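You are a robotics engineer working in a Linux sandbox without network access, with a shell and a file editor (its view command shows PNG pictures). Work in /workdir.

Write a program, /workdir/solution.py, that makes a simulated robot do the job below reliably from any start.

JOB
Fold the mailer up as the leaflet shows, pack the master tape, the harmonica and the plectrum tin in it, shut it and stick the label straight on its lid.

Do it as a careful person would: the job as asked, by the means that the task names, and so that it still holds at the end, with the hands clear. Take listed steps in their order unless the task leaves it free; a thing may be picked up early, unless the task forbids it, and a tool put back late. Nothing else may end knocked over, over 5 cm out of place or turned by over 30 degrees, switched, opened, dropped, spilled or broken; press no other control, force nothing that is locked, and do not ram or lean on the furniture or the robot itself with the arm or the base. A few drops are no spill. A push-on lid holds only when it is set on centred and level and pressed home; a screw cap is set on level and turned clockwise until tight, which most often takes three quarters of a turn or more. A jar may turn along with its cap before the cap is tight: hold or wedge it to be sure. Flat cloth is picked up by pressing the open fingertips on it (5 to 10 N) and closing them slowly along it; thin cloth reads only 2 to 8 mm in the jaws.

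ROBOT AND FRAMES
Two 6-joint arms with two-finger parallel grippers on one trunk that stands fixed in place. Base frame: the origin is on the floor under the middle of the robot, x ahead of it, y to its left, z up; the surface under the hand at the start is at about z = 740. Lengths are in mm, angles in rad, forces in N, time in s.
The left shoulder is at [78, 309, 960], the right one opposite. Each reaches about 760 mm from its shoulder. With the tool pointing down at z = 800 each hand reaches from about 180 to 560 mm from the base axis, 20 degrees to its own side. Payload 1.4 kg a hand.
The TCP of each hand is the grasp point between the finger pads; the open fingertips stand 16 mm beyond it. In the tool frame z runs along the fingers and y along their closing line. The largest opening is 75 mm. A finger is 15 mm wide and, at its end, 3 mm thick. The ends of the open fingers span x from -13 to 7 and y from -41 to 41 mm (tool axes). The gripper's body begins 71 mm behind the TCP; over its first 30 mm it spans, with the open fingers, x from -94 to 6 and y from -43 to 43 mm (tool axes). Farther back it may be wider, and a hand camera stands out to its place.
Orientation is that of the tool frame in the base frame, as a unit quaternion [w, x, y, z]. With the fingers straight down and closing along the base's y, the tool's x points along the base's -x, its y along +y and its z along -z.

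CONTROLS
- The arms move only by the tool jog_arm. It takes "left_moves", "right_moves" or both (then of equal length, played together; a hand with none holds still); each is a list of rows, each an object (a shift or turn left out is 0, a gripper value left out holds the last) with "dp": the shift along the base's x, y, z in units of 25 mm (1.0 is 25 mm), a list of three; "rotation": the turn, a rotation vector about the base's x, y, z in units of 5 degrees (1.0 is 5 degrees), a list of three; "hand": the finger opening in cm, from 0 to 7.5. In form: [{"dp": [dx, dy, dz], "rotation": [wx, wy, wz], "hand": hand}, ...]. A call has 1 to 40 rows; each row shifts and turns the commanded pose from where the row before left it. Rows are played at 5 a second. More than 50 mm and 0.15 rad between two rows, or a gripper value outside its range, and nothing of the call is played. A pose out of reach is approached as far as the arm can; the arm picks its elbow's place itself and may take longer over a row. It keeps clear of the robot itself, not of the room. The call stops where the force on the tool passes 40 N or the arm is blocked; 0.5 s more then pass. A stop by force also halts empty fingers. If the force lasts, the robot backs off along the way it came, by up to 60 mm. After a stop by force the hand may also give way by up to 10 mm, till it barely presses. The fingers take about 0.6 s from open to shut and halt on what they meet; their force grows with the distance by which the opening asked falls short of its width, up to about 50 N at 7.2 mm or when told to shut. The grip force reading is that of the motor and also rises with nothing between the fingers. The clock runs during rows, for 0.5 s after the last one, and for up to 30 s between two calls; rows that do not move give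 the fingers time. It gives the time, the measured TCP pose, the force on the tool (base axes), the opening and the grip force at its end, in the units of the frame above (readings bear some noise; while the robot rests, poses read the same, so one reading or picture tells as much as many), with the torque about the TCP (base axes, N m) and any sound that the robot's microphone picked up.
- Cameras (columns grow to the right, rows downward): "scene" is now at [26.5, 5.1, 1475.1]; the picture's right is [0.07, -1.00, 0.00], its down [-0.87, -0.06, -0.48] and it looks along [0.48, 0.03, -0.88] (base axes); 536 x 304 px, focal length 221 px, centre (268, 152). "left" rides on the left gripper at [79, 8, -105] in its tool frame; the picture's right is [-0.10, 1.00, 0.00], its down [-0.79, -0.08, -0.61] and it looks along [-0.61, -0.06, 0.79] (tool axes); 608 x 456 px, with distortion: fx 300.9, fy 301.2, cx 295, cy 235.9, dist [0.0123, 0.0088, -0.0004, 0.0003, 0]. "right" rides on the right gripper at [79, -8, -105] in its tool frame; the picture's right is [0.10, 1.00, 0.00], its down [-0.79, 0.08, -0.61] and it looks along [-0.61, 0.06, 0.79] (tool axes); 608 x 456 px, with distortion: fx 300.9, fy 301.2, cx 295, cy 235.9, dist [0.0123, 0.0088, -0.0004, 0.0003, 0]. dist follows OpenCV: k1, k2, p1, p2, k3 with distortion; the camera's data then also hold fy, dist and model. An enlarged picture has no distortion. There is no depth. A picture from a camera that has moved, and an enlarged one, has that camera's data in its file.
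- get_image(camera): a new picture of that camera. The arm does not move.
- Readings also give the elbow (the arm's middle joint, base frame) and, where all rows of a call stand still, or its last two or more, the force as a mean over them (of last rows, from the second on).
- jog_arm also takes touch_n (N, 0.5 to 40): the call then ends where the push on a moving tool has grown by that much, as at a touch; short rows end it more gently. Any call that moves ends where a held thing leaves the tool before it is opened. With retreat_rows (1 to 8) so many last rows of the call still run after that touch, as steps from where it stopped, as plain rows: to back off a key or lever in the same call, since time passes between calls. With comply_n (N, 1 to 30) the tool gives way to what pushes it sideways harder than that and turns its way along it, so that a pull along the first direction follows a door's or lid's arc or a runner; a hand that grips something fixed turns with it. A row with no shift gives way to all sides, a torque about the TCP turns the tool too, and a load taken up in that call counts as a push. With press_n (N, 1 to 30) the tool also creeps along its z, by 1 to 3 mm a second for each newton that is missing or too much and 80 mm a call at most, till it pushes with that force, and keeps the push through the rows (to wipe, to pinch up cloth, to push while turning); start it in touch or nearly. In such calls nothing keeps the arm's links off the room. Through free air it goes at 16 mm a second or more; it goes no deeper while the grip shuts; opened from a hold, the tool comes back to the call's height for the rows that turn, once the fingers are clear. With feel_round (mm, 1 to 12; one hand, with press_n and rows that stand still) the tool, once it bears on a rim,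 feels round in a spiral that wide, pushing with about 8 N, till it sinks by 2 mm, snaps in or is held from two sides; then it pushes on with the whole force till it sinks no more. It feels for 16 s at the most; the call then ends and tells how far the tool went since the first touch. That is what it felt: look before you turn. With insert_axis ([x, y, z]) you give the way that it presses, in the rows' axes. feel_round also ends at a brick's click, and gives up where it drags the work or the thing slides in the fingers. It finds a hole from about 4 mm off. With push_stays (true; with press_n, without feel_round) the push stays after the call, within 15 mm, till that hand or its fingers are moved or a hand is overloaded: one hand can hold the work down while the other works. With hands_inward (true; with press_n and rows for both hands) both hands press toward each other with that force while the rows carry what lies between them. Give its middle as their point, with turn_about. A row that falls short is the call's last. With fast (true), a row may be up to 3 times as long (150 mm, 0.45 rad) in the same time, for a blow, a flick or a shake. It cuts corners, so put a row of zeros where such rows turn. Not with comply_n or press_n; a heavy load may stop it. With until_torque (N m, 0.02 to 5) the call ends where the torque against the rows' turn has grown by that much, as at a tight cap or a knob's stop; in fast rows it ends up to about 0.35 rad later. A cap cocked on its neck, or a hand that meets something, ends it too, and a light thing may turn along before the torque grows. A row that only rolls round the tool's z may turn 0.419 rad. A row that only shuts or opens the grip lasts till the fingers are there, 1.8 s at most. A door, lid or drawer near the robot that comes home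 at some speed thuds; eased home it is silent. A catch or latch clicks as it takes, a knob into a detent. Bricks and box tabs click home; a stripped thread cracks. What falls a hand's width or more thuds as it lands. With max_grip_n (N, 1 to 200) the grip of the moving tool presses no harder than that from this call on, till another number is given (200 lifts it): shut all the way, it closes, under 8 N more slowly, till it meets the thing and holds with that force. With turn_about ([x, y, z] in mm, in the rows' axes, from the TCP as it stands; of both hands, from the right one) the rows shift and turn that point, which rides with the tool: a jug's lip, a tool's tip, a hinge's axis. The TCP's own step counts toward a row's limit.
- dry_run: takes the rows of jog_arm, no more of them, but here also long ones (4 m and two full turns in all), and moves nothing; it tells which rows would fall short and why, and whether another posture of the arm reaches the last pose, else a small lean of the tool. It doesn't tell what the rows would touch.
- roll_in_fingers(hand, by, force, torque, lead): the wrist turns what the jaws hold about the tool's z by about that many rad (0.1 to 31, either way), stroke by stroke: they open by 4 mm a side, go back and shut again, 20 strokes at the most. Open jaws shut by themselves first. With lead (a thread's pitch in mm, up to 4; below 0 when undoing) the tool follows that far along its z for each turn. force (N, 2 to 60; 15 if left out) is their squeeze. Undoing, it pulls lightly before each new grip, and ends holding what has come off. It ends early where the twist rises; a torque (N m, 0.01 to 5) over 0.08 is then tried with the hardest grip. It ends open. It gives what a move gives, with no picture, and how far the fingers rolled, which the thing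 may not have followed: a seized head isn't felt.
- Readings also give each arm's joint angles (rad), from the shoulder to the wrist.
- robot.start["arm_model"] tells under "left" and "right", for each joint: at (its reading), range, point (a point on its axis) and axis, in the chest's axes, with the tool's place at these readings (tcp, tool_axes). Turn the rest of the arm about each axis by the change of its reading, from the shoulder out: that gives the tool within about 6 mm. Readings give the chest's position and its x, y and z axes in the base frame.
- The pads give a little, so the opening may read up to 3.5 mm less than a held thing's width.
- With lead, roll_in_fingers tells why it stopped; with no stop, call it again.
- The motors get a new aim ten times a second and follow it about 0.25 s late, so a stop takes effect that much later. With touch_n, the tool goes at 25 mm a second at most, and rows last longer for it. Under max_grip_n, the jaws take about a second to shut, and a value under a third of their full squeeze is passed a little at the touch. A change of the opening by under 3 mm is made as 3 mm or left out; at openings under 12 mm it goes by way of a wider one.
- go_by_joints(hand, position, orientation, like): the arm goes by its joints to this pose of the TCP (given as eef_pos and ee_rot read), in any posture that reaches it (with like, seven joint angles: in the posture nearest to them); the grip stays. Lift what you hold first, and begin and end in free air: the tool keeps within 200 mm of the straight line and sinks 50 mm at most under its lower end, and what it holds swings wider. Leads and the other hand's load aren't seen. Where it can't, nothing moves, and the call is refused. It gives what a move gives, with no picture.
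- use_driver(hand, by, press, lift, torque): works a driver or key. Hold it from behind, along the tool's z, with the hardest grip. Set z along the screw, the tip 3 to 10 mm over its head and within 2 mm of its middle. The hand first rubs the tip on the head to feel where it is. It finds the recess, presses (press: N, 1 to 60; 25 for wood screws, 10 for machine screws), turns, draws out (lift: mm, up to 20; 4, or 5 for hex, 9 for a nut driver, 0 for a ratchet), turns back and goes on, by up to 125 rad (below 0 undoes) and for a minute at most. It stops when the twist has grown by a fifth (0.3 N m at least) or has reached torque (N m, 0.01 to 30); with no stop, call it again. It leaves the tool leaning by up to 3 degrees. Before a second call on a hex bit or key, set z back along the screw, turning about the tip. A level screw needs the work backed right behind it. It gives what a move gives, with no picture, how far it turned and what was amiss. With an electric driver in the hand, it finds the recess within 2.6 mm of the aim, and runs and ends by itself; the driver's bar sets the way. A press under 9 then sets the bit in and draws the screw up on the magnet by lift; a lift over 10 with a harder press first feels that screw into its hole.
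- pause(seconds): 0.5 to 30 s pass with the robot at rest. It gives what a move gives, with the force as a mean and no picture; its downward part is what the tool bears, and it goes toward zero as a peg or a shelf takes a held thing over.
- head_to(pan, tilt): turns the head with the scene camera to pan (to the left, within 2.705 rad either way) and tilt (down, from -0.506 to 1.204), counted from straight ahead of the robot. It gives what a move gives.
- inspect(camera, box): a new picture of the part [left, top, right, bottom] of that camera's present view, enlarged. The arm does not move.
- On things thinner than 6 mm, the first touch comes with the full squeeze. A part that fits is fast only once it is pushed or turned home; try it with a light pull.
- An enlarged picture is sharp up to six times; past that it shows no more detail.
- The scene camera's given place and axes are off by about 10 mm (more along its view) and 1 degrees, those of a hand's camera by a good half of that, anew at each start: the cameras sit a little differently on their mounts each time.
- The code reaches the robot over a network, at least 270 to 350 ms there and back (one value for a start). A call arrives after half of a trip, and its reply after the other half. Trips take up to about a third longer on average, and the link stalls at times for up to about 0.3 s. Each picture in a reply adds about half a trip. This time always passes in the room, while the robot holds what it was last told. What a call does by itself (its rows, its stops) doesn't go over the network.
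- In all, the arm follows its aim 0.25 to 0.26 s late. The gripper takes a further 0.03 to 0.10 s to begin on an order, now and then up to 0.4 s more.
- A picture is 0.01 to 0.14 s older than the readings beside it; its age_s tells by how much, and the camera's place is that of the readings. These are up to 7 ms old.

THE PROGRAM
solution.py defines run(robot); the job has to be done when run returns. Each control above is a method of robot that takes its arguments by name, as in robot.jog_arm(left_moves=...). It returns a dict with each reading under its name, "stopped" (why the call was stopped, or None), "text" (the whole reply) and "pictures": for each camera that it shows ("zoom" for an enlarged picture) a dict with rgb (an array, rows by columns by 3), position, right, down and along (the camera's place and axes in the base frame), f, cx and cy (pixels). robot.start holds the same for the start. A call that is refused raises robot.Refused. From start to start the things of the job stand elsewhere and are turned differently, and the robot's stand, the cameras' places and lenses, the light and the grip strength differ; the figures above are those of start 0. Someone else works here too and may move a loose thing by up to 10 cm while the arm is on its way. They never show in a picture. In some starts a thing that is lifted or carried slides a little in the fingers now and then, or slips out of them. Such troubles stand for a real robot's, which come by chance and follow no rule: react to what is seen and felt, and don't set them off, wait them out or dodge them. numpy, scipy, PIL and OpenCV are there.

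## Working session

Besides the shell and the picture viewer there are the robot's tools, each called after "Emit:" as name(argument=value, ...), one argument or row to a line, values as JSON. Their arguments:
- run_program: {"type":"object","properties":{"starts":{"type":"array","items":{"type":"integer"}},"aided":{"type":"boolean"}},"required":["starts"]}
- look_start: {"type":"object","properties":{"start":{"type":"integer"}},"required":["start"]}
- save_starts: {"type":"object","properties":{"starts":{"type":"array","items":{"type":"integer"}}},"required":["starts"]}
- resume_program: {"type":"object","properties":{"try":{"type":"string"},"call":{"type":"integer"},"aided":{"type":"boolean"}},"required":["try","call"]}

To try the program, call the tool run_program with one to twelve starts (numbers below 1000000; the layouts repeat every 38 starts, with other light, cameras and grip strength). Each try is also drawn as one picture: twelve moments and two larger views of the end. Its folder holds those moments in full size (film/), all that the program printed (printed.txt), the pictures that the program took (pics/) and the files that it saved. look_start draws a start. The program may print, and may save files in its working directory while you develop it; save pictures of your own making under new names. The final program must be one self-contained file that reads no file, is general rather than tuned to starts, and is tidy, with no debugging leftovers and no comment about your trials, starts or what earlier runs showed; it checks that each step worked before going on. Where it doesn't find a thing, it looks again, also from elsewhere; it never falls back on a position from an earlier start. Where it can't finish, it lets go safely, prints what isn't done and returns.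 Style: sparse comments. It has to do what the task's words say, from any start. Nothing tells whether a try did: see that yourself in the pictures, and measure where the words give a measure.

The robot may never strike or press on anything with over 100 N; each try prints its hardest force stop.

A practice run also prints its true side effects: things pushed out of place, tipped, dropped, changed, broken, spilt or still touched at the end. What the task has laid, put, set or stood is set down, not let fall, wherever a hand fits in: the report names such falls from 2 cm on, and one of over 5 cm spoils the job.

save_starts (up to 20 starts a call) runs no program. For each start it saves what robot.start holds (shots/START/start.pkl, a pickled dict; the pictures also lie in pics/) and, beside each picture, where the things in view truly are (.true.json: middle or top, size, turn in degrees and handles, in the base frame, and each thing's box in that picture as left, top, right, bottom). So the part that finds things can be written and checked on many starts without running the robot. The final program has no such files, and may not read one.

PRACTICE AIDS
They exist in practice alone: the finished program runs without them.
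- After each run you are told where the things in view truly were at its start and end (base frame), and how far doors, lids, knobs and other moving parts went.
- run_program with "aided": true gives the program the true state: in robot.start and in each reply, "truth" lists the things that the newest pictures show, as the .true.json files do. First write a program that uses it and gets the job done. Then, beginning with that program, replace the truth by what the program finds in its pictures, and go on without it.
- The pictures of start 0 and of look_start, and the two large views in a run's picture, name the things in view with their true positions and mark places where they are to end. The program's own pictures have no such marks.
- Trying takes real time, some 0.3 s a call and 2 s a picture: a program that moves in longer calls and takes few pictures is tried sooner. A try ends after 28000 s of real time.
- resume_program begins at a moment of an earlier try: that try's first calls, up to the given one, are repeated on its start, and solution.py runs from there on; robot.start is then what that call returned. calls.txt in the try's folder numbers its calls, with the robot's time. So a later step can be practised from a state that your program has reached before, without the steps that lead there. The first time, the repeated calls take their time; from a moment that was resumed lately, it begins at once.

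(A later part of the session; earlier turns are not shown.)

```bash
cd /workdir && cat cal.py task.py
```

```text
from plan import *


def calibrate_head(rig, m):
    """Fit the head camera and the flat blank to each other."""
    box, uv = m.T, rig.head.project(m.points())
    lo, hi = np.maximum(uv.min(0) - 8, 0), np.minimum(uv.max(0) + 8, rig.head.size)
    mid = (lo[1] + hi[1]) / 2
    views = [rig.look('scene', (lo[0], top, hi[0], bottom)) for top, bottom in ((lo[1], mid), (mid, hi[1]))]
    x, _, good, total = fit(views, lambda x: (box @ level(*x[:3], 0), {}, [v.T @ nudge(x[3:]) for v in views]),
                            [30, 30, 10, 6, 6, 10, .7, .7, .7], (30, 20, 12, 8, 5, 3, 3))
    log('head', x, good, total)
    if good < .6 * total or good < 150:
        return False
    rig.head_fix, rig.head.T, m.T = rig.head_fix @ nudge(x[3:]), rig.head.T @ nudge(x[3:]), box @ level(*x[:3], 0)
    return True


def viewing_pose(target, distance, R):
    return pose(np.array(target) - R @ (np.array([79, 0, -105]) + distance * np.array([-.61, 0, .79])), R)


def sight_blank(rig, a, box):
    view = rig.look(a.hand)
    A = view.T @ inv(a.mount)
    x, C, good, total = fit([view], lambda x: (box, {}, [A @ nudge(x) @ a.mount]), [12] * 3 + [4] * 3,
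                            (40, 30, 20, 10, 6, 4, 3, 3) if len(a.sightings) < 2 else (24, 14, 8, 4, 3, 3))
    log('sight', a.hand, x, good, total)
    if good > .6 * total and good > 90:
        a.sightings.append((a.q, a.slack, A @ nudge(x), np.linalg.cholesky(C + np.diag([.3] * 3 + [.07] * 3) ** 2)))
        refit_arm(a)


def sight_fingers(rig, a):
    """Find the open fingertips in the hand's own picture: that ties the camera to them."""
    view = rig.look(a.hand, (165, 160, 425, 290))
    points, ways = [], []
    for s in (-1, 1):
        edge = (np.array([(6, 5.7, -6), (6, 2.5, 14.5), (6, 0, 16), (-4, 0, 16), (-24, 0, -4)]) + (0, a.opening / 2, 0)) * (1, s, 1)
        for i, n in ((0, 8), (2, 4), (3, 8)):
            points += [edge[i] + (edge[i + 1] - edge[i]) * t for t in np.linspace(.2, .8, n)]
            ways += [unit(edge[i + 1] - edge[i]) * s] * n
    points, ways = np.array(points), np.array(ways)
    light, x = np.log(view.smooth.mean(-1) + 6), np.zeros(6)

    def pixels(x, p=points):
        return view.project(p, a.mount @ nudge(x * MODEL_SIGMA[12:18]))

    def misses(x):
        return np.sum((pixels(x) - seen) * n, 1)
    for reach in (36, 24, 14, 8, 4, 4):
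        uv = pixels(x)
        d = pixels(x, points + ways) - uv
        n = d[:, ::-1] * (-1, 1) / np.linalg.norm(d, axis=1, keepdims=True)
        steps = np.arange(-reach - 2, reach + 2.1, .5)
        profile = view.sample(light, uv[:, None] + steps[:, None] * n[:, None])
        rise = np.minimum(profile[:, 6:-2] - profile[:, 2:-6], 1) * (profile[:, :-8] < view.wood[2] - .35)
        seen, keep = uv + steps[4:-4][rise.argmax(1), None] * n, rise.max(1) > .12
        for _ in range(3):
            weights = keep / (2 + 8 * (misses(x) / reach) ** 2)
            x = least_squares(lambda x: np.r_[misses(x) * weights, x], x).x
    keep &= np.abs(misses(x)) < 2.5
    log('fingers', a.hand, x * MODEL_SIGMA[12:18], keep.sum(), len(keep))
    if keep.mean() > .8:
        a.fingers = (view.f, view.c, points[keep], seen[keep], n[keep])
        a.model[12:18] = x * MODEL_SIGMA[12:18]


def refit_arm(a):
    def errors(y):
        m = MODEL_MEAN + y * MODEL_SIGMA
        out = [y]
        if a.fingers:
            f, c, points, seen, n = a.fingers
            p = apply(inv(a.lens(m)), points)
            out.append(np.sum((p[:, :2] / p[:, 2:] * f + c - seen) * n, 1) / 4)
        for q, way, seen, L in a.sightings:
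            E = inv(seen) @ a.true_pose(q, way, m) @ a.lens(m) @ inv(a.mount)
            out.append(np.linalg.solve(L, np.r_[E[:3, 3], np.degrees(rotvec(E[:3, :3]))]))
        return np.concatenate(out)
    before = a.at
    result = least_squares(errors, (a.model - MODEL_MEAN) / MODEL_SIGMA, loss='soft_l1', f_scale=2.5, max_nfev=6)
    a.model = MODEL_MEAN + result.x * MODEL_SIGMA
    a.aim = a.at @ inv(before) @ a.aim
    return result.cost


def calibrate_arm(rig, m, a):
    """Look at the flat blank from many postures and fit the arm's errors."""
    centre, tree = apply(m.T, (0, 30, 0)), cKDTree(obstacles(rig))
    away = unit(centre - (60, 300 * a.side, TABLE))
    a.sightings = []
    for lean, tilt, roll, distance in ((0, 0, 0, 300), (10, 30, -50, 240), (-35, 20, -80, 230), (-40, -30, 10, 200),
                                       (0, -35, 70, 230), (-25, 10, 95, 220), (5, 40, 30, 230), (-5, -10, -30, 190),
                                       (-45, 35, 40, 210), (-20, -35, -70, 230)):
        for shrink, short in sorted(product((1, .8, .6, .4), (0, 50, 100, 150, 200)), key=lambda o: o[1] / 240 - o[0]):
            R = rz(np.arctan2(away[1], away[0])) @ rot((0, 1, 0), lean * shrink) @ rot((1, 0, 0), tilt * shrink) @ rot(UP, roll * shrink)
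            T = viewing_pose(centre - short * away, distance, R @ tool_axes(DOWN, (-1, 0, 0)))
            T[2, 3] += max(0, TABLE + 110 - apply(T, hand_points(0))[:, 2].min())
            if room_at(tree, a, T, margin=30) > 15 and (T[:3, :3] @ (-.61, 0, .79))[2] < -.55:
                go(rig, m, a, T, 0 if a.fingers else 75, rest=1)
                if not a.fingers:
                    sight_fingers(rig, a)
                sight_blank(rig, a, m.T)
                break
    go(rig, m, a, park_pose(a), rest=1)
    log('arm', a.hand, len(a.sightings), refit_arm(a), a.model[:18])
    return len(a.sightings) >= 5


def refine(m, views, free, slop):
    k = 3 + len(free)

    def state(x):
        angles = {**m.angles, **{n: m.angles.get(n, 0) + d for n, d in zip(free, x[3:])}}
        return m.T @ level(*x[:3], 0), angles, [v.T @ nudge(x[k + 6 * i:]) for i, v in enumerate(views)]
    loose = [s for i in range(len(views)) for s in ([1.5] * 3 + [.4] * 3 if i else [1] * 3 + [.1] * 3)]
    x, C, good, total = fit(views, state, [*slop, *free.values(), *loose], (30, 20, 12, 7, 4, 3))
    m.T, m.angles, _ = state(x)
    log('locate', m.T[:2, 3], yaw_of(m.T), {n: round(m.angles[n]) for n in free}, 'moved', x[:3], 'sd', np.sqrt(np.diag(C))[:k], good, total)
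    return good / max(total, 40)


def sight_mailer(rig, guesses, free, slop, hands):
    """The guess that fits new pictures best, and the share of its outline that shows in them."""
    views = [rig.zoom(np.vstack([g.points() for g in guesses])), *map(rig.look, hands)]
    return max(((g, refine(g, views, free, slop)) for g in guesses), key=lambda o: o[1])


def locate(rig, m, free=None, slop=(8, 8, 3), hands=HANDS, rivals=()):
    """Fit the mailer's place and the angles of the free panels, which may also stand as in the rivals. Returns how far it was off."""
    for again in range(3):
        start = Mailer(m.T, m.angles)
        if again:
            for a in rig.arms * (again - 1):
                go(rig, m, a, park_pose(a), rest=1)
            seek(rig.look('scene'), start, 150, 60)
        seen, share = sight_mailer(rig, [Mailer(start.T, {**m.angles, **r}) for r in ({}, *rivals)], free or {}, slop, hands)
        if share > .5:
            moved = seen.distance(m.T)
            m.T, m.angles = seen.T, seen.angles
            log('   truth', rig.truth.get('mailer', {}).get('centre'), rig.truth.get('mailer', {}).get('yaw'), rig.angles())
            return moved
    raise Failed('the mailer could not be made out')


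def confirm(rig, m):
    """With the hands poised over it, the mailer has to be where it was."""
    if not isinstance(rig, Rehearsal):
        seen, share = sight_mailer(rig, [Mailer(m.T, m.angles)], {}, (8, 8, 3), HANDS)
        if share < .35 or seen.distance(m.T) > 18:
            raise Failed('the mailer is no longer where it was')


def slide(rig, m, end, poses):
    for a, p in poses.items():
        go(rig, m, a, raised(p[0], 70), 0, rest=1)
    confirm(rig, m)
    drag(rig, poses)
    m.T = end
    stand_by(rig, m, *poses)
    locate(rig, m, slop=(20, 20, 8))


def slide_blank(rig, m, goal):
    slide(rig, m, *press_spots(rig, m, slide_path(rig, m, goal)))


def slide_by_floor(rig, m, goal):
    path = [m.T, *slide_path(rig, m, goal)[:7]]
    touch = inv(m.T) @ tip_pose(apply(m.T, (0, -5, 2)), hand_axes(rig.left, 42))
    slide(rig, m, path[-1], {rig.left: [T @ touch for T in path]})
from cal import *

ROLL = [(22, 52, 40, 1), (45, 48, 74, 1), (70, 37, 74, 1.5), (90, 28, 68, 2), (112, 17, 58, 2), (135, 10, 46, 2), (158, 4, 29, 1), (178, 0, 11, 0)]


def hold(rig, a, T, force=16):
    rig.move({a: raised(T, 14)}, speed=20)
    rig.move({a: [T, T]}, push={a: [DOWN * 0, DOWN * force]}, speed=6, rest=1)


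def let_go(rig, a, *then):
    rig.move({a: [a.aim, raised(a.aim, 8), *then]}, push={a: [DOWN * 2, DOWN * 0]}, speed=20)


def flap_normal(F, angle):
    return F[:3, :3] @ polar(angle + 90, 1)


def over_edge(F, way, reach, y):
    return placed(F, (reach + 10, y, 70), flap_axes(9, -10, 7, way), EDGE * (1, way, 1))


def get_under(rig, a, F, way, reach, y, angle):
    """Press a fingertip against the edge of a flat flap, then twist it: friction lifts the flap and the tip's corner gets under it."""
    tip, inward = EDGE * (1, way, 1), -F[:3, 0]

    def at(x, z, lean, twist=-10, spin=7):
        return placed(F, (x, y, z), flap_axes(lean, twist, spin, way), tip)

    def felt():
        x, _, z = apply(inv(F) @ a.at, tip)
        return np.hypot(x, z), z
    if angle > 10:
        return rig.move({a: at(reach + 5, 25, 42, 25, 2)}, speed=15)
    for lean, low in ((13, -3), (9, -1.5), (16, -3), (11, -5), (5, -3), (13, -1.5)):
        rig.move({a: at(reach + 11, 16, lean)}, speed=20)
        rig.move({a: [at(reach + 9, z, lean) for z in (8, low)]}, push={a: [0 * UP, DOWN]}, speed=5)
        rig.move({a: at(reach - 3, low, lean)}, push={a: 3 * inward + 1.5 * DOWN}, rest=1)
        r, table = felt()
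        if abs(r - reach) < 10 and abs(table) < 7:
            rig.move({a: at(r, table, lean)}, push={a: 5.5 * inward + 1.5 * DOWN}, rest=1)
            r, table = felt()
            steps = [(3, lean, 2, 7), (6.5, lean, 16, 7), (10.5, lean, 30, 5), (13.5, 19, 30, 2), (17.5, 28, 28, 2)]
            rig.move({a: [at(np.sqrt(r * r - z * z), table + z, *turns) for z, *turns in steps]}, push={a: 5.5 * inward}, speed=6, spin=6)
            log('under', r - reach, table, felt()[0] - r, rig.angles())
            if felt()[0] > r - 9:
                return rig.move({a: at(np.sqrt(r * r - 32 * 32), 32, 42, 25, 2)}, push={a: 4.5 * inward}, speed=6, spin=6)
        else:
            log('no edge', r - reach, table)
        rig.move({a: [raised(a.aim, 6), at(reach + 15, 35, lean)]}, push={a: 0 * UP}, speed=15)
    raise Failed('a flap could not be lifted')


def sweep(rig, a, F, way, steps, **options):
    """Push a flap round its crease; a step is (angle, radius, place along the crease, lean, twist, force)."""
    poses = [placed(F, polar(angle, r, y, 2), flap_axes(lean, twist, 0, way)) for angle, r, y, lean, twist, _ in steps]
    rig.move({a: poses}, push={a: [flap_normal(F, s[0]) * s[5] for s in steps]}, **options)
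    log('sweep', steps[-1], rig.angles())


def fold_back_wall(rig, m):
    L, R = rig.arms
    F = crease(m.T, 0, 56.5, 90)
    rest = tip_pose(apply(m.T, (0, -12, 2)), hand_axes(L, 55))
    go(rig, m, L, raised(rest, 70), 0)
    go(rig, m, R, over_edge(F, 1, 245, 5), 0)
    confirm(rig, m)
    hold(rig, L, rest, 18)
    get_under(rig, R, F, 1, 245, 5, m.angles.get('back', 0))
    sweep(rig, R, F, 1, [(14, 234, 5, 58, 22, 0), (24, 228, 5, 68, 20, 0), (36, 220, 5, 70, 15, 1), (50, 212, 5, 72, 15, 1), (63, 200, 5, 72, 15, 1)], speed=16)
    sweep(rig, R, F, 1, [(63, 130, 5, 72, 15, 1), (66, 62, 5, 68, 15, 3), (90, 60, 5, 56, 15, 5), (115, 60, 5, 48, 15, 7), (141, 60, 5, 42, 15, 10)], speed=12, rest=85)
    sweep(rig, R, F, 1, [(115, 60, 5, 48, 15, 3), (90, 60, 5, 56, 15, 0), (60, 70, 5, 62, 15, 0), (40, 140, 5, 55, 15, 0)], speed=15)
    let_go(rig, L, raised(rest, 70))
    m.angles['back'] = 84


def fold_front_wall(rig, m):
    """Rock the blank back by its standing lid to get a finger under the front wall, then fold that."""
    L, R = rig.arms
    F, B = crease(m.T, 0, -56.5, -90), crease(m.T, 0, 56.5, 90)
    rest = tip_pose(apply(m.T, (35, 13, 2)), hand_axes(R, 3, 24))

    def lid(turned, r=220):
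        return placed(B, polar(m.angles['back'] + turned, r, -25, -3), flap_axes(4, 22, 0, 1))

    def edge(r, z, lean=18):
        return placed(F, (r, -28, z), flap_axes(lean, 20, 0, -1))
    go(rig, m, L, edge(84, 50), 0)
    go(rig, m, R, lid(9, 270), 0)
    confirm(rig, m)
    rig.move({R: lid(9), L: edge(84, 9)}, speed=20)
    rig.move({R: lid(-33)}, speed=10, rest=2)
    log('rocked', rig.angles()); rig.zoom(m.points())
    rig.move({L: edge(55, 9, 36)}, speed=10, spin=5)
    rig.move({R: [lid(0), lid(9, 270)]}, speed=12)
    m.angles['back'] -= 14
    go(rig, m, R, pose(m.T[:3, :3] @ (10, -22, 60)) @ rest)
    hold(rig, R, rest, 14)
    log('held', rig.angles())
    sweep(rig, L, F, -1, [(22, 57, -28, 46, 20, 2), (45, 57, -25, 52, 20, 3), (65, 56, -22, 52, 10, 3.5), (90, 56, -22, 53, 0, 4), (115, 56, -22, 54, 0, 6), (141, 56, -22, 55, 0, 10)], speed=10, rest=85)
    sweep(rig, L, F, -1, [(115, 56, -22, 54, 0, 3), (90, 56, -22, 50, 0, 0), (60, 70, -22, 40, 0, 0), (60, 130, -22, 25, 0, 0)], speed=15)
    m.angles['front'] = 82
    stand_by(rig, m, L)
    let_go(rig, R, pose(m.T[:3, :3] @ (20, -5, 95)) @ rest)


def check_pinch(a, name):
    if not .8 < a.opening < 7:
        raise Failed('the %s hand missed the %s' % (a.hand, name))


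def carry(rig, m, path):
    """Slide the mailer along by its front wall."""
    R = rig.right
    F = crease(m.T, 0, -56.5, -90)
    grasp = inv(m.T) @ placed(F, polar(m.angles['front'], 44, 40), flap_axes(3, 26, 0, -1))
    above = pose(-45 * grasp[:3, 2]) @ grasp
    go(rig, m, R, m.T @ above, 40, rest=1)
    confirm(rig, m)
    rig.move({R: m.T @ grasp}, speed=12, rest=1)
    rig.grip(R, 0, 3)
    log('pinch', R.opening, rig.angles())
    check_pinch(R, 'front wall')
    rig.move({R: [B @ grasp for B in path]}, speed=15, spin=5, rest=1)
    m.T = path[-1]
    rig.grip(R, 36, 2)
    rig.move({R: m.T @ above})


def side_frame(m, a):
    """The crease of the side wall on this arm's side; y runs toward the lid on the right, toward the front on the left."""
    return crease(m.T, -83.3 * a.side, 0, 90 + 90 * a.side)


def fold_ear(rig, m, a, end):
    F, way = side_frame(m, a), -a.side
    wall = m.angles['back' if end > 0 else 'front']
    root = 56.5 + 18 / np.tan(np.radians(wall))

    def at(angle, r=37, behind=3):
        x, _, y = polar(angle, r, 0, behind)
        turns = ((53, 53, 50, 48), (15, 17, 27, 34), (0, -3, -17, -26)) if end > 0 else ((55,) * 4, (11, 18, 18, 5), (0,) * 4)
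        lean, twist, spin = (np.interp(angle, (0, 60, 115, 154), v) for v in turns)
        return placed(F, (x - 3.3, (root - y) * end * way, 17), flap_axes(lean, twist, spin, way), (6 if end > 0 else np.interp(angle, (60, 120), (-4, 6)), 0, 16))

    def push(angle, force):
        x, _, y = polar(angle + 90, force)
        return F[:3, :3] @ (x, -y * end * way, 0)
    clear = 16 if end > 0 else 24
    go(rig, m, a, raised(at(0, 85, clear), 25), 0)
    rig.move({a: [at(0, 70, clear), at(0, 39, clear - 6)]}, speed=15)
    steps = [(0, 0), (20, 1), (45, 1.6), (70, 1.8), (95, 2), (120, 2.2), (154, 2.3)]
    rig.move({a: [at(angle) for angle, _ in steps]}, push={a: [push(*s) for s in steps]}, speed=9, rest=20)
    log('ear', rig.angles())
    rig.move({a: [at(120), at(95), at(70), raised(at(30, 80, 0), 15)]}, push={a: [push(120, 1), push(95, 0)]}, speed=15)


def fold_ears(rig, m, a):
    for end, name in ((-1, 'fear'), (1, 'bear')):
        if name + a.hand[0].upper() not in m.angles:
            fold_ear(rig, m, a, end)
            m.angles[name + a.hand[0].upper()] = 82


def front_grasp(m, a, back=0):
    angle = m.angles['front']
    return backed(placed(crease(m.T, 0, -56.5, -90), polar(angle, 46, -30 * a.side), flap_axes(min(90 - angle, 3), 42, 0, a.side)), back)


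def hold_front(rig, m, a, force):
    """Pinch the front wall, hold it upright and press the mailer on the table by it."""
    go(rig, m, a, front_grasp(m, a, 55), 36, rest=1)
    confirm(rig, m)
    rig.move({a: front_grasp(m, a)}, speed=12, rest=1)
    rig.grip(a, 0, 3)
    check_pinch(a, 'front wall')
    m.angles['front'] = 88
    rig.move({a: front_grasp(m, a)}, push={a: DOWN * force}, speed=4, rest=1)
    log('front pinch', a.opening, rig.angles())


def release(rig, a, opening, back):
    rig.move({}, push={a: 0 * UP}, grip={a: opening}, rest=2)
    rig.move({a: backed(a.aim, back)}, speed=20)


def side_wall(a, *angles):
    return {name + a.hand[0].upper(): angle for name, angle in zip(('outer', 'top', 'inner', 'fear', 'bear'), angles)}


def side_angles(m, a):
    return [m.angles.get(name, 0) for name in side_wall(a, 0, 0, 0)]


def roll_side_wall(rig, m, a):
    """Stand the wall up, then let one finger roll its inner half over while the other backs the outer half."""
    F, way, (outer, top, inner) = side_frame(m, a), -a.side, side_angles(m, a)
    y, m.clicks = -14 * way, rig.clicks

    def jaws(angle, lean, opening, _):
        ridge = polar(90, 71) + polar(90 + angle / 2, 6.8)
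        return placed(F, ridge + polar(90 + angle, 50, y, 1.5), flap_axes(lean, 25, 0, way), (1, way * opening / 2, 16))
    steps = ROLL
    if top + inner < 40:
        go(rig, m, a, over_edge(F, way, 145.4, 0), 0)
        get_under(rig, a, F, way, 145.4, 0, outer)
        sweep(rig, a, F, way, [(28, 134, 0, 58, 24, .5), (48, 128, y, 62, 22, .8), (70, 124, y, 60, 22, 1), (90, 121, y, 54, 25, 1)], speed=14)
    else:
        steps = steps[2:]
        go(rig, m, a, pose(100 * F[:3, 0]) @ jaws(*steps[0]), 74)
    rig.move({a: [jaws(*s) for s in steps]}, grip={a: [s[2] for s in steps]}, push={a: [DOWN * s[3] for s in steps]}, speed=7, spin=4)
    log('rolled', a.opening, rig.angles())
    rig.grip(a, 0, 4)
    log('squeezed', a.opening, rig.angles())
    if a.opening < 5:
        raise Failed('the %s wall is not in the jaws' % a.hand)


def astride(m, a, z, lean=0):
    """The jaws over this arm's side wall, tilted so that the gripper's rail comes down on its top."""
    return placed(side_frame(m, a), (-3.4, -16 * a.side, z), flap_axes(lean, 41, 0, -a.side), (6, 0, 16))


def latch_side_wall(rig, m, a):
    """Squeeze the wall together, then press its top flat and rock the hand until both tabs have clicked."""
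    def latched():
        return rig.clicks >= m.clicks + 2
    for _ in range(3):
        rig.grip(a, 25, 2)
        rig.move({a: astride(m, a, 22)}, push={a: 0 * UP}, speed=8, rest=1)
        rig.grip(a, 0, 4)
        log('again', a.opening, rig.angles())
        rig.grip(a, 0, 2, max_grip_n=3)
        a.contact = RAIL
        rig.move({a: astride(m, a, 14)}, push={a: DOWN * 6}, speed=5)
        for lean in (0, -4, -8, -8) * 4:
            rig.move({a: astride(m, a, 9, lean)}, push={a: DOWN * 18}, speed=5, rest=3)
            log('latch', lean, a.opening, rig.clicks - m.clicks, rig.angles())
            if latched():
                break
        rig.move({a: astride(m, a, 9)}, push={a: DOWN * 12}, grip={a: 0}, rest=3, max_grip_n=200)
        if latched():
            m.angles.update(side_wall(a, 90, 90, 90, 90, 90), front=87, back=86)
            m.latched.append(a.hand)
            m.doubts = []
            return
    raise Failed('the %s wall did not click home' % a.hand)


def make_side_wall(rig, m, a):
    outer, top, _ = side_angles(m, a)
    m.doubts = [side_wall(a, *angles) for angles in ((0, 0, 0), (40, 0, 0), (48, 0, 75), (52, 35, 70), (90, 90, 90))]
    if min(outer, top) < 60:
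        roll_side_wall(rig, m, a)
    else:
        take_wall(rig, m, a)
    latch_side_wall(rig, m, a)


def over_wall(m, a):
    return pose(m.T[:3, :3] @ (0, -55, 90)) @ astride(m, a, 14)


def take_wall(rig, m, a):
    go(rig, m, a, over_wall(m, a), 34, rest=1)
    confirm(rig, m)
    rig.move({a: astride(m, a, 14)}, speed=12, rest=1)
    rig.grip(a, 0, 4)
    a.contact = RAIL


def leave_wall(rig, m, a):
    rig.move({a: astride(m, a, 14)}, push={a: 0 * UP}, speed=8)
    a.contact = TIP
    rig.grip(a, 34, 2)
    rig.move({a: over_wall(m, a)}, speed=20)


def shift_by_wall(rig, m, a, goal):
    if a.contact is not RAIL:
        take_wall(rig, m, a)
    rig.move({a: astride(m, a, 11)}, push={a: 0 * UP})
    m.T = goal
    rig.move({a: astride(m, a, 11)}, speed=12, spin=4)
    rig.move({a: astride(m, a, 9)}, push={a: DOWN * 13}, rest=1)


def straighten_back(rig, m, a, x=-10):
    """Push the back wall upright from behind."""
    F, way = side_frame(m, a), -a.side

    def at(angle, x=x, lean=76, twist=7):
        y, _, z = polar(angle, 48, 0, 1.5)
        return placed(F, (x, (56.5 + y) * way, z), flap_axes(lean, twist, 4, way), (6, 0, 16))
    start = m.angles['back'] - 21
    go(rig, m, a, at(start, 45, 62, 16), 0)
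    rig.move({a: [at(start, 15), at(start), at(80), at(94)]}, push={a: [0 * UP, 0 * UP, -m.T[:3, 1], -2.5 * m.T[:3, 1]]}, speed=8, rest=8)
    log('straight', rig.angles())
    rig.move({a: [at(85), at(76), at(68)]}, push={a: [-m.T[:3, 1], 0 * UP]}, speed=4)
    rig.move({a: [at(68, 15), at(68, 45, 62, 16)]}, speed=15)
    m.angles['back'] = 83
    log('straight', rig.angles())
```

```bash
cd /workdir && cat lid.py pack.py label.py dev2.py lg.sh ends.sh ed.py
```

```text
from task import *


def lid_frame(m):
    """At the lid's hinge: x to the right, y along the lid, z toward its inner side."""
    return m.T @ panel_poses(m.angles)['lid'] @ pose((0, 127.2, .5))


def lid_grasp(m, back=0):
    way = np.array([np.cos(np.radians(25)), -np.sin(np.radians(25)), 0])
    return placed(lid_frame(m), np.array([-55, 48, 0]) - back * way, tool_axes(way, (0, -1, 0)))


def pinch_lid(rig, m):
    L = rig.left
    go(rig, m, L, lid_grasp(m, 95), 45, rest=1)
    confirm(rig, m)
    rig.move({L: lid_grasp(m)}, speed=15, rest=1)
    rig.grip(L, 0, 4)
    log('lid pinch', L.opening, rig.angles())
    check_pinch(L, 'lid')


def fold_tuck(rig, m):
    L, R = rig.arms
    F = lid_frame(m) @ pose((0, 110, 0))

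    def at(angle, r=52, behind=2, x=25):
        y, _, z = polar(angle, r, 0, behind)
        return tip_pose(apply(F, (x, y, z)), hand_axes(R, np.interp(angle, (0, 90), (45, 30)), np.interp(angle, (0, 45, 90, 130), (4, 4, 20, 45)), 20), (6, 0, 16))

    def push(angle, force):
        y, _, z = polar(angle + 90, force)
        return F[:3, :3] @ (0, y, z)
    go(rig, m, R, at(0, 58, 15, 105), 0)
    rig.move({R: at(0, 52, 14)}, speed=15)
    steps = [(0, 0), (12, 3), (28, 5), (45, 5), (70, 4), (90, 4), (108, 4)]
    rig.move({R: [at(angle) for angle, _ in steps]}, push={R: [push(*s) for s in steps], L: [-push(*s) for s in steps]}, speed=9, rest=20)
    log('tuck', rig.angles())
    rig.move({R: [at(85), at(60), at(45), at(35, 80, 20)]}, push={R: [push(85, 1), 0 * UP], L: 0 * UP}, speed=15)
    m.angles['tuck'] = 61
    log('tuck', rig.angles())


def fold_wing(rig, m, a, give):
    """Fold a wing in; its crease gives forward by up to so many mm."""
    way, other = -a.side, rig.arms[a is rig.left]

    def at(angle, r=44, behind=2, u=62):
        lean, twist, spin = (np.interp(angle, (0, 30, 60, 115, 154), v) for v in ((64, 64, 62, 62, 66), (14, 36, 34, 30, 34), (0, 0, -3, -17, -26)))
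        x, _, z = polar(angle, r, 0, behind + max(0, twist - angle) * .4)
        F = lid_frame(m) @ pose((0, 0, give * np.interp(angle, (0, 25, 95, 125, 155), (0, .85, 1, .3, -.8))))
        return tip_pose(apply(F, ((72.3 + x) * way, u, z)), side_frame(m, a)[:3, :3] @ flap_axes(lean, twist, spin, way), (6, 0, 16))

    def push(angle, force):
        x, _, z = polar(angle + 82, force)
        return lid_frame(m)[:3, :3] @ (x * way, 0, z)
    go(rig, m, a, at(0, 95, 12, 80), 0)
    rig.move({a: [at(0, 80, 12, 70), at(0, 44, 8)]}, speed=15)
    steps = [(0, 0), (12, 1.5), (28, 2.5), (45, 3), (70, 3.5), (95, 3.5), (120, 3.5), (140, 3.5), (156, 3.5)]
    brace = other.push
    rig.move({a: [at(angle) for angle, _ in steps]}, push={a: [push(*s) for s in steps], other: [brace - .7 * push(*s) for s in steps]}, speed=8, rest=20)
    log('wing', rig.angles())
    rig.move({a: [at(120), at(95), at(70), at(30, 90, 0, 70)]}, push={a: [push(120, 1), 0 * UP], other: brace}, speed=15)
    m.angles['wing' + a.hand[0].upper()] = 85
    log('wing', rig.angles())


def hold_wall_top(rig, m, a):
    """One fingertip presses on the side wall's top; the other, against its outer face, keeps it on the rim."""
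    def at(x, z):
        return placed(side_frame(m, a), (x, 8 * a.side, z), flap_axes(50, 5, 0, -a.side), (1, -a.side * 4.5, 16))
    go(rig, m, a, at(25, 90), 9, rest=1)
    confirm(rig, m)
    rig.move({a: [at(10, 73), at(-5, 73)]}, speed=6, rest=1)
    rig.move({a: at(-5, 71)}, push={a: DOWN * 18}, rest=1)
    log('top', rig.angles())


def shut_lid(rig, m):
    """With the jaws over the lid's front edge, one finger brings the lid down and the other steers the tuck flap in."""
    L = rig.left

    def point(angle, r, behind=0.):
        z, _, y = polar(angle, r, 0, behind)
        return np.array([0, -y, z])

    def jaws(tip, lean, y):
        return placed(m.T, tip + (5, 58, 72.5), rx(np.radians(lean)) @ ry(-.7) @ tool_axes(DOWN, (-1, 0, 0)), (5, y, 16))

    def on_tuck(lid, tuck, lean, r, on_flap, on_lid=0):
        return jaws(point(lid, 110) + point(lid + tuck, r, 2), lean, -24), m.T[:3, :3] @ (point(lid + tuck + 90, on_flap) + point(lid + 90, on_lid))

    def on_lid(lid, u, lean, force):
        return jaws(point(lid, u, 2), lean, 24), m.T[:3, :3] @ point(lid + 90, force)
    steps = [on_tuck(0, 38, 22, 35, 0), on_tuck(0, 61, 16, 33, 0), on_tuck(5, 72, 10, 33, .8), on_tuck(9, 86, 5, 33, 2), on_tuck(8, 97, 0, 33, 2.7), on_tuck(7, 106, 0, 35, 3),
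             on_tuck(15, 109, 2, 40, 2.8, 1.5), on_tuck(22, 111, 4, 41, 2.8, 2.5), on_tuck(30, 112, 7, 41, 2.8, 2.8), on_tuck(38, 113, 10, 41, 2.8, 3), on_tuck(45, 114, 14, 40, 2.8, 3),
             on_tuck(52, 114, 17, 39, 2.8, 3), on_tuck(59, 114, 20, 37, 2.8, 3), on_tuck(66, 114, 24, 35, 2.8, 3), on_tuck(71, 114, 26, 33, 2.8, 3)]
    go(rig, m, L, pose(m.T[:3, :3] @ (-20, 0, 20)) @ steps[0][0], 48)
    rig.lead(L, steps, speed=8, spin=4)
    steps = [on_lid(73, 76, 12, 3.5), on_lid(81, 82, 3, 4), on_lid(90, 88, -3, 6)]
    for T, push in steps:
        rig.move({L: T}, push={L: push}, speed=8, spin=4)
        log(apply(L.at, TIP) - apply(L.aim, TIP), rig.angles())
    rig.move({}, push={L: DOWN * 9}, rest=15); log(rig.angles())
    m.angles.update(lid=90, tuck=88, wingL=90, wingR=90)
    let_go(rig, L, raised(L.aim, 70)); log(rig.angles())
from lid import *

CORNER = np.array([6, 0, 16.])
LYING = TABLE + 12


def grasp_of(thing):
    """The hand in the frame of a thing that it holds across its width."""
    lean = 15 if thing is HARMONICA else 35
    return tip_pose((0, 0, 1.5 - thing.size[2] / 2), ry(-np.radians(lean)) @ tool_axes(DOWN, (-1, 0, 0)), CORNER)


def round_tray(rig, m):
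    return np.vstack([m.cloud(), obstacles(rig, 'tray')])


def facing(rig, tree, thing, T):
    """The room for taking a thing, and its frame, end for end if that suits the hand better."""
    def room(T):
        G = T @ grasp_of(thing)
        return min(ROOM, *(room_at(tree, rig.right, P, thing.size[1] + 20) for P in (G, backed(G, 75), raised(G, 45))))
    return max(((room(F), F) for F in (T, T @ level(0, 0, 180, 0))), key=lambda o: o[0] + (o[1][:2, 0] @ unit(T[:2, 3] - (60, -300))))


def pull_tray(rig, m, grasp, goal):
    R, start = rig.right, rig.tray
    go(rig, m, R, backed(start @ grasp, 50), 22)
    rig.move({R: [backed(start @ grasp, 15), start @ grasp]}, push={R: [0 * UP, DOWN]}, speed=9, rest=1)
    rig.grip(R, 0, 3)
    check_pinch(R, 'rim of the tray')
    if rig.tray_home is None:
        rig.tray_home = start
    rig.move({R: goal @ grasp}, speed=10, spin=3, rest=2)
    note_tray(rig, goal)
    rig.grip(R, 18, 2)
    rig.move({R: backed(goal @ grasp, 50)}, push={R: 0 * UP}, speed=15)


def plan_tray(rig, m, goals, things=()):
    """To which of the (cost, pose) goals the tray should go for these things on it to be in reach, and how to hold it on the way."""
    start = rig.tray

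    def work(rig, m, grasp, goal):
        outline = apply(goal, filled(corners(TRAY)))
        if len(goals) > 1:
            rig.note(min(on_table(rig, goal[:3, 3]) - 50, outline[:, 0].min() - 160, rig.tree.query(outline)[0].min()))
        for thing, T in things:
            rig.note(facing(rig, rig.tree, thing, goal @ inv(start) @ T)[0])
        pull_tray(rig, m, grasp, goal)
    grasps = [(lean / 8, tip_pose((0, 147.5 * end, -2.5), rz(turn) @ ry(-np.radians(lean)) @ tool_axes(DOWN, (-1, 0, 0)), CORNER))
              for end, turn, lean in product((-1, 1), (0, np.pi), (0, 25))]
    options = [(a + b, (grasp, goal)) for (a, grasp), (b, goal) in product(grasps, goals)]
    return choose(rig, m, work, options, round_tray(rig, m))


def tray_shifts(rig, xs, ys, best=(0, 0)):
    return [(np.hypot(x - best[0], y - best[1]) / 15, pose((x, y, 0)) @ rig.tray) for x, y in product(xs, ys)]


def within_reach(rig, m, thing, T):
    """The thing's frame for taking it; the tray is pulled first if the hand has no room where it lies."""
    room, T = facing(rig, cKDTree(round_tray(rig, m)), thing, T)
    log('reach', thing.name, room)
    if room < 12 and np.all(np.abs(apply(inv(rig.tray), T[:3, 3])[:2]) < (70, 150)):
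        (grasp, goal), better = plan_tray(rig, m, tray_shifts(rig, range(-180, 121, 20), range(-90, 121, 30)), [(thing, T)])
        log('tray', (goal - rig.tray)[:2, 3], better)
        if better > room + 3:
            T = goal @ inv(rig.tray) @ T
            pull_tray(rig, m, grasp, goal)
            return facing(rig, cKDTree(round_tray(rig, m)), thing, T)[1]
    return T


def pick(rig, m, thing, T):
    R, grasp = rig.right, grasp_of(thing)
    for _ in range(4):
        T = within_reach(rig, m, thing, T)
        go(rig, m, R, backed(T @ grasp, 75), 75, rest=1)
        seen, found = spot(masked(rig.look('right'), m), thing, LYING, T[:3, 3], 130)
        seen = seen @ level(0, 0, 180 * (seen[:3, 0] @ T[:3, 0] < 0), 0)
        shift, T = gap(seen, T), seen
        log('item', np.array(shift), rig.truth.get(thing.name, {}).get('centre'))
        if not found:
            raise Failed('the %s is no longer where it was' % thing.name)
        if shift[0] < 18 and shift[1] < 12:
            break
    rig.move({R: [backed(T @ grasp, 45), backed(T @ grasp, 25)]}, grip={R: min(75, thing.size[1] + 26)}, speed=15)
    rig.move({R: T @ grasp}, speed=8, rest=1)
    rig.grip(R, 0, 6, max_grip_n=25)
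    check_grip(R, thing)
    R.load, R.source = apply(inv(grasp), filled(corners(thing))), R.aim
    rig.move({R: [raised(T @ grasp, z) for z in (12, 45)]}, speed=12, rest=1)
    log('grip', R.opening)
    check_grip(R, thing)


def check_grip(a, thing):
    if a.opening < 10:
        raise Failed('the %s is not in the hand' % thing.name)


def put_in(rig, m, thing):
    """Lower the thing into the middle of the mailer until it rests on what is there."""
    R, height = rig.right, sum(t.size[2] for t in m.contents)
    place = level(0, 3, 90, 3 + height + thing.size[2] / 2)
    if thing is HARMONICA:
        place = level(0, 4, 180, 6 + height + thing.size[2] / 2) @ pose((0, 0, 0), rot((1, 0, 0), -15))

    def at(z, y=0):
        return m.T @ pose((0, y, z)) @ place @ grasp_of(thing)
    above = 88 - height
    go(rig, m, R, at(above + 10, -25), rest=1)
    check_grip(R, thing)
    confirm(rig, m)
    rig.move({R: [at(above), at(25)]}, speed=12, rest=1)
    for z in range(0, -height - 15, -4):
        rig.move({R: at(z)}, speed=6, rest=1)
        log('down', z, R.at[2, 3] - R.aim[2, 3], R.opening, [rig.truth.get(thing.name, {}).get(k) for k in ('centre', 'yaw', 'tilt', 'foot_top_z')])
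        if R.at[2, 3] - R.aim[2, 3] > 4:
            break
    check_grip(R, thing)
    R.load = R.load[:0]
    rig.move({R: at(z + 3)}, grip={R: R.opening + 10}, rest=3, max_grip_n=200)
    rig.move({R: [at(20), at(above), at(above + 10, -25)]}, speed=14)


def shows_inside(rig, m, thing):
    """How well the thing matches what the head sees in the mailer."""
    view = rig.zoom(apply(m.T, block((-85, 85), (-58, 58), (0, 72))))
    height = sum(t.size[2] for t in m.contents) + thing.size[2] / 2
    T, match = search(view, thing._replace(inside=dict(thing.inside, teal=-.5), ring=thing.inside if thing is HARMONICA else {}), TABLE + height, m.T[:3, 3], 45)
    log('inside', thing.name, (inv(m.T) @ T)[:3, 3], yaw_of(inv(m.T) @ T), match)
    return match
from pack import *


def bent(angle):
    """The label's near end, turned up about the feeder's lip."""
    return pose((0, -15, 0), rx(-np.radians(angle))) @ pose((0, 15, 0))


def label_grasp(slant, flip):
    """The hand in the frame of the label's near end."""
    return tip_pose((0, -30, 0), rz(np.radians(slant)) @ tool_axes((0, 1, 0), (flip, 0, 0)))


def label_place(box):
    return box @ level(21, -1, 0, 71)


def confirm_label(rig, m):
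    if not isinstance(rig, Rehearsal):
        T, found = spot(masked(rig.zoom(apply(rig.label, block((-150, 150), (-150, 150), (0,))), 0), m), LABEL, TABLE + 75, rig.label[:3, 3], 120)
        log('label at', T[:2, 3] - rig.label[:2, 3], wrap(yaw_of(T) - yaw_of(rig.label), 180), found)
        if found and (gap(T, rig.label)[0] > 15 or abs(wrap(yaw_of(T) - yaw_of(rig.label), 180)) > 12):
            raise Failed('the label is no longer where it was')


def take_label(rig, m, grasp, pitch):
    L = rig.left

    def at(y, z):
        return rig.label @ pose((0, y, z)) @ bent(pitch) @ grasp
    go(rig, m, L, at(-35, -2), 40, rest=1)
    confirm_label(rig, m)
    rig.move({L: [at(-15, -2), at(2, -2)]}, speed=7, rest=1)
    rig.move({L: at(0, 0)}, grip={L: 0}, rest=4)
    rig.move({L: [at(0, 12), at(8, 36), at(8, 75), at(-20, 100)]}, speed=7)
    L.load, L.source = apply(inv(grasp) @ bent(8), filled(corners(LABEL))), at(0, 2)


def plan_label(rig, m):
    """How to hold the label, and how steeply at the feeder and at the lid."""
    def work(rig, m, grasp, up, down):
        take_label(rig, m, grasp, up)
        rig.move({rig.left: [label_place(m.T) @ pose((0, y, z)) @ bent(down) @ grasp for y, z in ((15, 65), (2, 13), (-35, 9), (-55, 35))]})
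    options = [(abs(slant) / 8 + abs(up - 25) / 3 + abs(down - 25) / 3, (label_grasp(slant, flip), up, down))
               for slant, flip, up, down in product(range(-50, 31, 5), (-1, 1), (15, 25, 35, 45), (20, 25, 35))]
    plan, room = choose(rig, m, work, options, np.vstack([m.cloud(), obstacles(rig, 'feeder')]))
    log('label plan', plan[0][:3, 2], plan[0][0, 0], plan[1:], room)
    return plan


def lay_label(rig, m, grasp, pitch):
    L, R = rig.arms
    touch = 75 * np.sin(np.radians(pitch + 7))

    def at(y, z):
        return label_place(m.T) @ pose((0, y, z)) @ bent(pitch) @ grasp
    ahead = 75 - 75 * np.cos(np.radians(pitch + 7))
    go(rig, m, L, at(ahead, touch + 20), rest=1)
    for _ in range(2):
        view = rig.zoom(apply(label_place(m.T), block((-70, 70), (-70, 70), (0, 60))), 0)
        held = L.at @ inv(grasp)
        T, share = fit_block(view, LABEL, lambda x: held @ level(*x[:3], 0) @ bent(8 + x[3]), (8, 4, 6, 2))
        slip = inv(held) @ T
        log('held label', slip[:3, 3], yaw_of(slip), share, T[:3, 3], yaw_of(T), rig.truth.get('label'))
        if share < .5:
            raise Failed('the label is not in the hand')
        grasp = inv(level(*slip[:2, 3], yaw_of(slip), 0)) @ grasp
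        rig.move({L: at(ahead, touch + 20)}, speed=8, rest=1)
    L.load = L.load[:0]
    rig.move({L: [at(ahead, touch), at(ahead * .55, touch * .65), at(2, 13)]}, speed=5, rest=1)
    rest = tip_pose(apply(label_place(m.T), (3, 30, 0)), hand_axes(R, 35, 0, 70))
    go(rig, m, R, raised(rest, 45), 0)
    hold(rig, R, rest, 6)
    rig.move({L: at(2, 16)}, grip={L: 12}, rest=3)
    rig.move({L: [at(-12, 11), at(-35, 9), at(-55, 35)]}, speed=6)
    stand_by(rig, m, L)
    let_go(rig, R, raised(rest, 40))


def press_label(rig, m):
    R = rig.right

    def at(y, z=0):
        return tip_pose(apply(label_place(m.T), (0, y, z)), m.T[:3, :3] @ rz(np.pi / 2) @ hand_axes(R, 0, 15))
    go(rig, m, R, at(30, 40), 28)
    for y in (30, 0, -30):
        hold(rig, R, at(y), 8)
        rig.move({}, rest=4, push={R: R.push})
        let_go(rig, R, at(y, 14))
    rig.move({R: at(-30, 50)})


def label_on_lid(rig, m):
    T, found = spot(rig.zoom(m.points()), LABEL, TABLE + 72, m.T[:3, 3], 60)
    log('label', (inv(m.T) @ T)[:3, 3], yaw_of(inv(m.T) @ T), found)
    return inv(m.T) @ T if found else None
import pickle, os, time, sys
import rig as R_
from rig import *
np.set_printoptions(precision=1, suppress=True, linewidth=200)
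def log(*a):
    f=sys._getframe(1)
    if type(f.f_locals.get('rig')).__name__=='Rehearsal': return
    with open('log.txt', 'a') as f: print(*[round(float(x),2) if isinstance(x,(float,np.floating)) else x for x in a], file=f)
R_.log=log
SHORT={'mailer front wall':'front','mailer back wall':'back','mailer lid':'lid','mailer tuck flap':'tuck'}
for s_,n_ in (('left','L'),('right','R')):
    for a_,b_ in (('outer wall','outer'),('wall top','top'),('inner wall','inner'),('front ear','fear'),('back ear','bear'),('lid wing','wing')): SHORT[f'mailer {s_} {a_}']=b_+n_
def rundir(run):
    import glob
    return f'/workdir/runs/{run}' if os.path.isdir(f'/workdir/runs/{run}') else sorted(glob.glob(f'/workdir/runs/{run}*'))[-1]
class DevRig(Rig):
    def __init__(self, robot):
        self.n=0; self.rec=[]; self.truth={t['name']:t for t in robot.start.get('truth',[])}; self.views=[]
        super().__init__(robot)
    def call(self,name,**k):
        r=super().call(name,**k); self.n+=1
        for t in r.get('truth',[]): self.truth[t['name']]=dict(t,n=self.n)
        if r.get('stopped'): log('STOPPED',self.n,r['stopped'])
        if name=='jog_arm':
            for l in r['text'].split('\n'):
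                if not l.startswith(('stops so far','stopped in','truth','time','left_','right_','chest','head','left joints','right joints')): log('  TEXT',self.n,l[:200])
        return r
    def look(self,*a,**k):
        v=super().look(*a,**k)
        self.views.append(dict(n=self.n,cam=a[0],T=v.T.copy(),f=v.f,c=v.c,k=v.k,rgb=v.rgb,hidden=v.hidden,wood=v.wood,truth=dict(self.truth),arms=[(x.at,x.opening,x.q) for x in self.arms]))
        return v
    def play(self,*a,**k):
        try: super().play(*a,**k)
        finally: self.note()
    def note(self):
        import check
        A=[check.arm_balls(x.hand,x.at,x.opening) for x in self.arms]; d=check.ball_gap(A[0][0],A[1][0]); mg=[np.degrees(min((x.q-Q_LOW).min(),(Q_HIGH-x.q).min())) for x in self.arms]
        if d<30 or min(mg)<4: log('  TIGHT',self.n,'hands',round(d),'joint margins',np.array(mg))
        self.rec.append(dict(n=self.n,t=self.reply['time'],arms=[dict(q=x.q,lag=x.lag,at=x.at,aim=x.aim,felt=x.felt,push=x.push,way=x.way,cmd=x.command) for x in self.arms],reply={a:b for a,b in self.reply.items() if a not in('pictures','truth')}))
    def show(self,a,tag=''):
        log(tag,self.n,a.hand[0],'tip',apply(a.at,TIP),'err',apply(a.at,TIP)-apply(a.aim,TIP),'lag',np.degrees(a.lag),'F',a.felt,'open',a.opening)
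    def watch(self,tag): self.look('left')
    def angles(self):
        t=self.truth.get('mailer',{}); c=t.get('centre',[0,0,0])
        return (f"@{c[0]:.0f},{c[1]:.0f},{c[2]-741:.0f},{t.get('yaw',0):.0f} " if t.get('n',0)>=self.n-1 else '')+' '.join(f"{SHORT[n]}={t['now']}" for n, t in sorted(self.truth.items()) if 'now' in t and n in SHORT and t.get('n',0)>=self.n-1 and abs(t['now'])>.15)
    def dump(self):
        pickle.dump(self.rec,open('rec.pkl','wb')); pickle.dump(self.views,open('views.pkl','wb'))
    def checkpoint(self,tag,**extra):
        d={k:v for k,v in self.__dict__.items() if k not in('robot','rec','views')}
        pickle.dump((d,extra),open(f'cp_{tag}.pkl','wb')); log('CHECKPOINT',tag,'call',self.n,'t',self.reply['time'])
    @classmethod
    def restore(cls,robot,run,tag):
        import glob
        d,extra=pickle.load(open(rundir(run)+f'/cp_{tag}.pkl','rb'))
        self=cls.__new__(cls); self.__dict__.update(d); self.robot=robot; self.rec=[]; self.views=[]
        for a in self.arms: a.lost=a.contact is TIP or np.allclose(a.contact,TIP); a.contact=TIP if a.lost else RAIL
        extra['m'].doubts=[]
        if not hasattr(extra['m'],'latched'): extra['m'].latched=[h for h in HANDS if extra['m'].angles.get('outer'+h[0].upper(),0)>75]
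        if run[:3]<='076': self.tray_home=None; self.clicks=d.get('clicks',0)
        return self,extra
def load_view(d):
    v=View(dict(rgb=d['rgb'],position=d['T'][:3,3],right=d['T'][:3,0],down=d['T'][:3,1],along=d['T'][:3,2],f=d['f'][0],fy=d['f'][1],cx=d['c'][0]+.5,cy=d['c'][1]+.5,dist=d['k']))
    v.hidden=d['hidden']; v.wood=d.get('wood'); return v

def tool_at(box,point,z,x,tip=TIP):
    R=box[:3,:3]@tool_axes(z,x)
    return pose(apply(box,point)-R@np.array(tip,float),R)
#!/bin/bash
d=runs/$1; [ -n "$1" -a -d $d ] || d=$(ls -d runs/${1}* | tail -1); echo $d; grep -v ^travel $d/log.txt | sed -E 's/ (fear|bear|outer|top|inner)[LR]=[-0-9.]+//g'
#!/bin/bash
# ends.sh RUN N: last N log lines of each start
for d in runs/${1}*; do echo "#### $d"; grep -v '^travel' $d/log.txt | grep -v '^sight' | tail -${2:-4} | cut -c1-${3:-230}; done
def sub(f,a,b,n=1):
    s=open(f).read(); assert s.count(a)>=1,(f,a); open(f,'w').write(s.replace(a,b) if n==0 else s.replace(a,b,n))
def cut(f,a,b,new):
    s=open(f).read(); i=s.index(a); j=len(s) if b is None else s.index(b,i+1); open(f,'w').write(s[:i]+new+s[j:])
```

```bash
cd /workdir && ls runs | tail -14; for s in 14 4; do d=$(ls -d runs/080*_$s 2>/dev/null || ls -d runs/080*start$s); echo "## $d"; grep -n -B8 -A6 'STOPPED' $d/log.txt | grep -v travel | cut -c1-260 | head -40; done
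```

```text
078_start14
079_start14
080_start14
080_start22
080_start36
080_start38
080_start4
080_start49
080_start50
080_start59
080_start63
080_start66
080_start68
080_start9
## runs/080_start14
137-ear @387,154,0,-82 back=51.4 front=88.4 fearL=-0.5 outerL=0.2 lid=-0.2 bearR=155.1 fearR=94.3
139-straight @387,154,3,-82 back=92.4 front=91.0 fearL=-0.5 outerL=0.3 lid=-0.4 bearR=89.4 fearR=94.3
140-straight @387,154,1,-82 back=82.5 front=88.6 fearL=-0.5 outerL=0.4 lid=-0.5 bearR=89.4 fearR=94.3
142-under -3.42 1.25 2.38 @387,155,1,-82 back=82.3 front=88.7 bearL=-0.7 fearL=-0.5 outerL=0.3 fearR=94.3 innerR=3.9 outerR=3.2 topR=4.2
143-sweep (90, 121, -14, 54, 25, 1) @387,155,1,-82 back=82.1 front=88.7 bearL=-0.7 fearL=-0.5 outerL=0.3 bearR=89.4 fearR=94.3 innerR=6.2 outerR=85.7 topR=6.9
144-rolled 11.4 @387,155,0,-82 back=82.8 front=88.7 fearL=-0.5 outerL=0.3 bearR=90.1 fearR=91.4 innerR=107.7 outerR=90.3 topR=68.7
145:STOPPED 201 stopped in row 1 (left hand): the force on the tool passed its limit at 40 N (the readings are from after the stop); the commanded pose is now the measured one
146-FAILED stopped in row 1 (left hand): the force on the tool passed its limit at 40 N (the readings are from after the stop); the commanded pose is now the measured one ['right_wall:126', 'right_work:113', 'make_side_wall:254', 'roll_side_wall:213', 'grip:16
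149-locate [386.7 158.5] -80.36 {'outerR': 0, 'topR': 0, 'innerR': 0} moved [-1.8 -0.3  1.3] sd [ 3.9  3.1  1.2  9.5 10.  10. ] 32 1084
150-locate [386.7 158.5] -80.36 {'outerR': 0, 'topR': 0, 'innerR': 0} moved [-1.8 -0.3  1.3] sd [ 3.9  3.1  1.2  9.5 10.  10. ] 32 1084
151-locate [390.4 162.1] -78.78 {'outerR': 46, 'topR': 2, 'innerR': 2} moved [-4.8  3.9  2.8] sd [3.1 3.2 1.  5.1 8.6 8.9] 47 1063
## runs/080_start4
136-ear @429,120,0,-91 back=51.0 front=89.2 lid=-0.2 bearR=161.1 fearR=91.4
138-straight @429,120,1,-91 back=92.4 front=89.6 lid=-0.3 bearR=92.8 fearR=91.4
139-straight @429,120,1,-91 back=81.6 front=89.3 lid=-0.4 bearR=92.8 fearR=91.4
141-under -3.35 1.02 3.93 @429,121,1,-90 back=81.3 front=89.4 bearL=-0.8 fearR=91.4 innerR=2.7 outerR=2.6 topR=3.0
142-sweep (90, 121, -14, 54, 25, 1) @429,121,1,-90 back=81.2 front=89.4 bearL=-0.8 bearR=92.8 fearR=91.4 innerR=6.3 outerR=86.7 topR=7.0
143-rolled 14.8 @429,121,0,-90 back=82.3 front=89.3 bearR=92.2 fearR=92.8 innerR=96.8 outerR=90.4 topR=74.0
144:STOPPED 201 stopped in row 1 (left hand): the force on the tool passed its limit at 40 N (the readings are from after the stop); the commanded pose is now the measured one
145-FAILED stopped in row 1 (left hand): the force on the tool passed its limit at 40 N (the readings are from after the stop); the commanded pose is now the measured one ['right_wall:126', 'right_work:113', 'make_side_wall:254', 'roll_side_wall:213', 'grip:16
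148-locate [429.5 115.7] -92.53 {'outerR': -2, 'topR': -1, 'innerR': -1} moved [ 2.2  0.6 -0.8] sd [3.5 7.5 2.4 5.7 9.  9.1] 6 1193
149-locate [429.5 115.7] -92.53 {'outerR': -2, 'topR': -1, 'innerR': -1} moved [ 2.2  0.6 -0.8] sd [3.5 7.5 2.4 5.7 9.  9.1] 6 1193
150-locate [429.5 118.8] -93.86 {'outerR': 39, 'topR': 0, 'innerR': 0} moved [-0.9  0.6 -2.2] sd [4.3 8.  3.1 8.6 9.6 9.7] 4 1184
```

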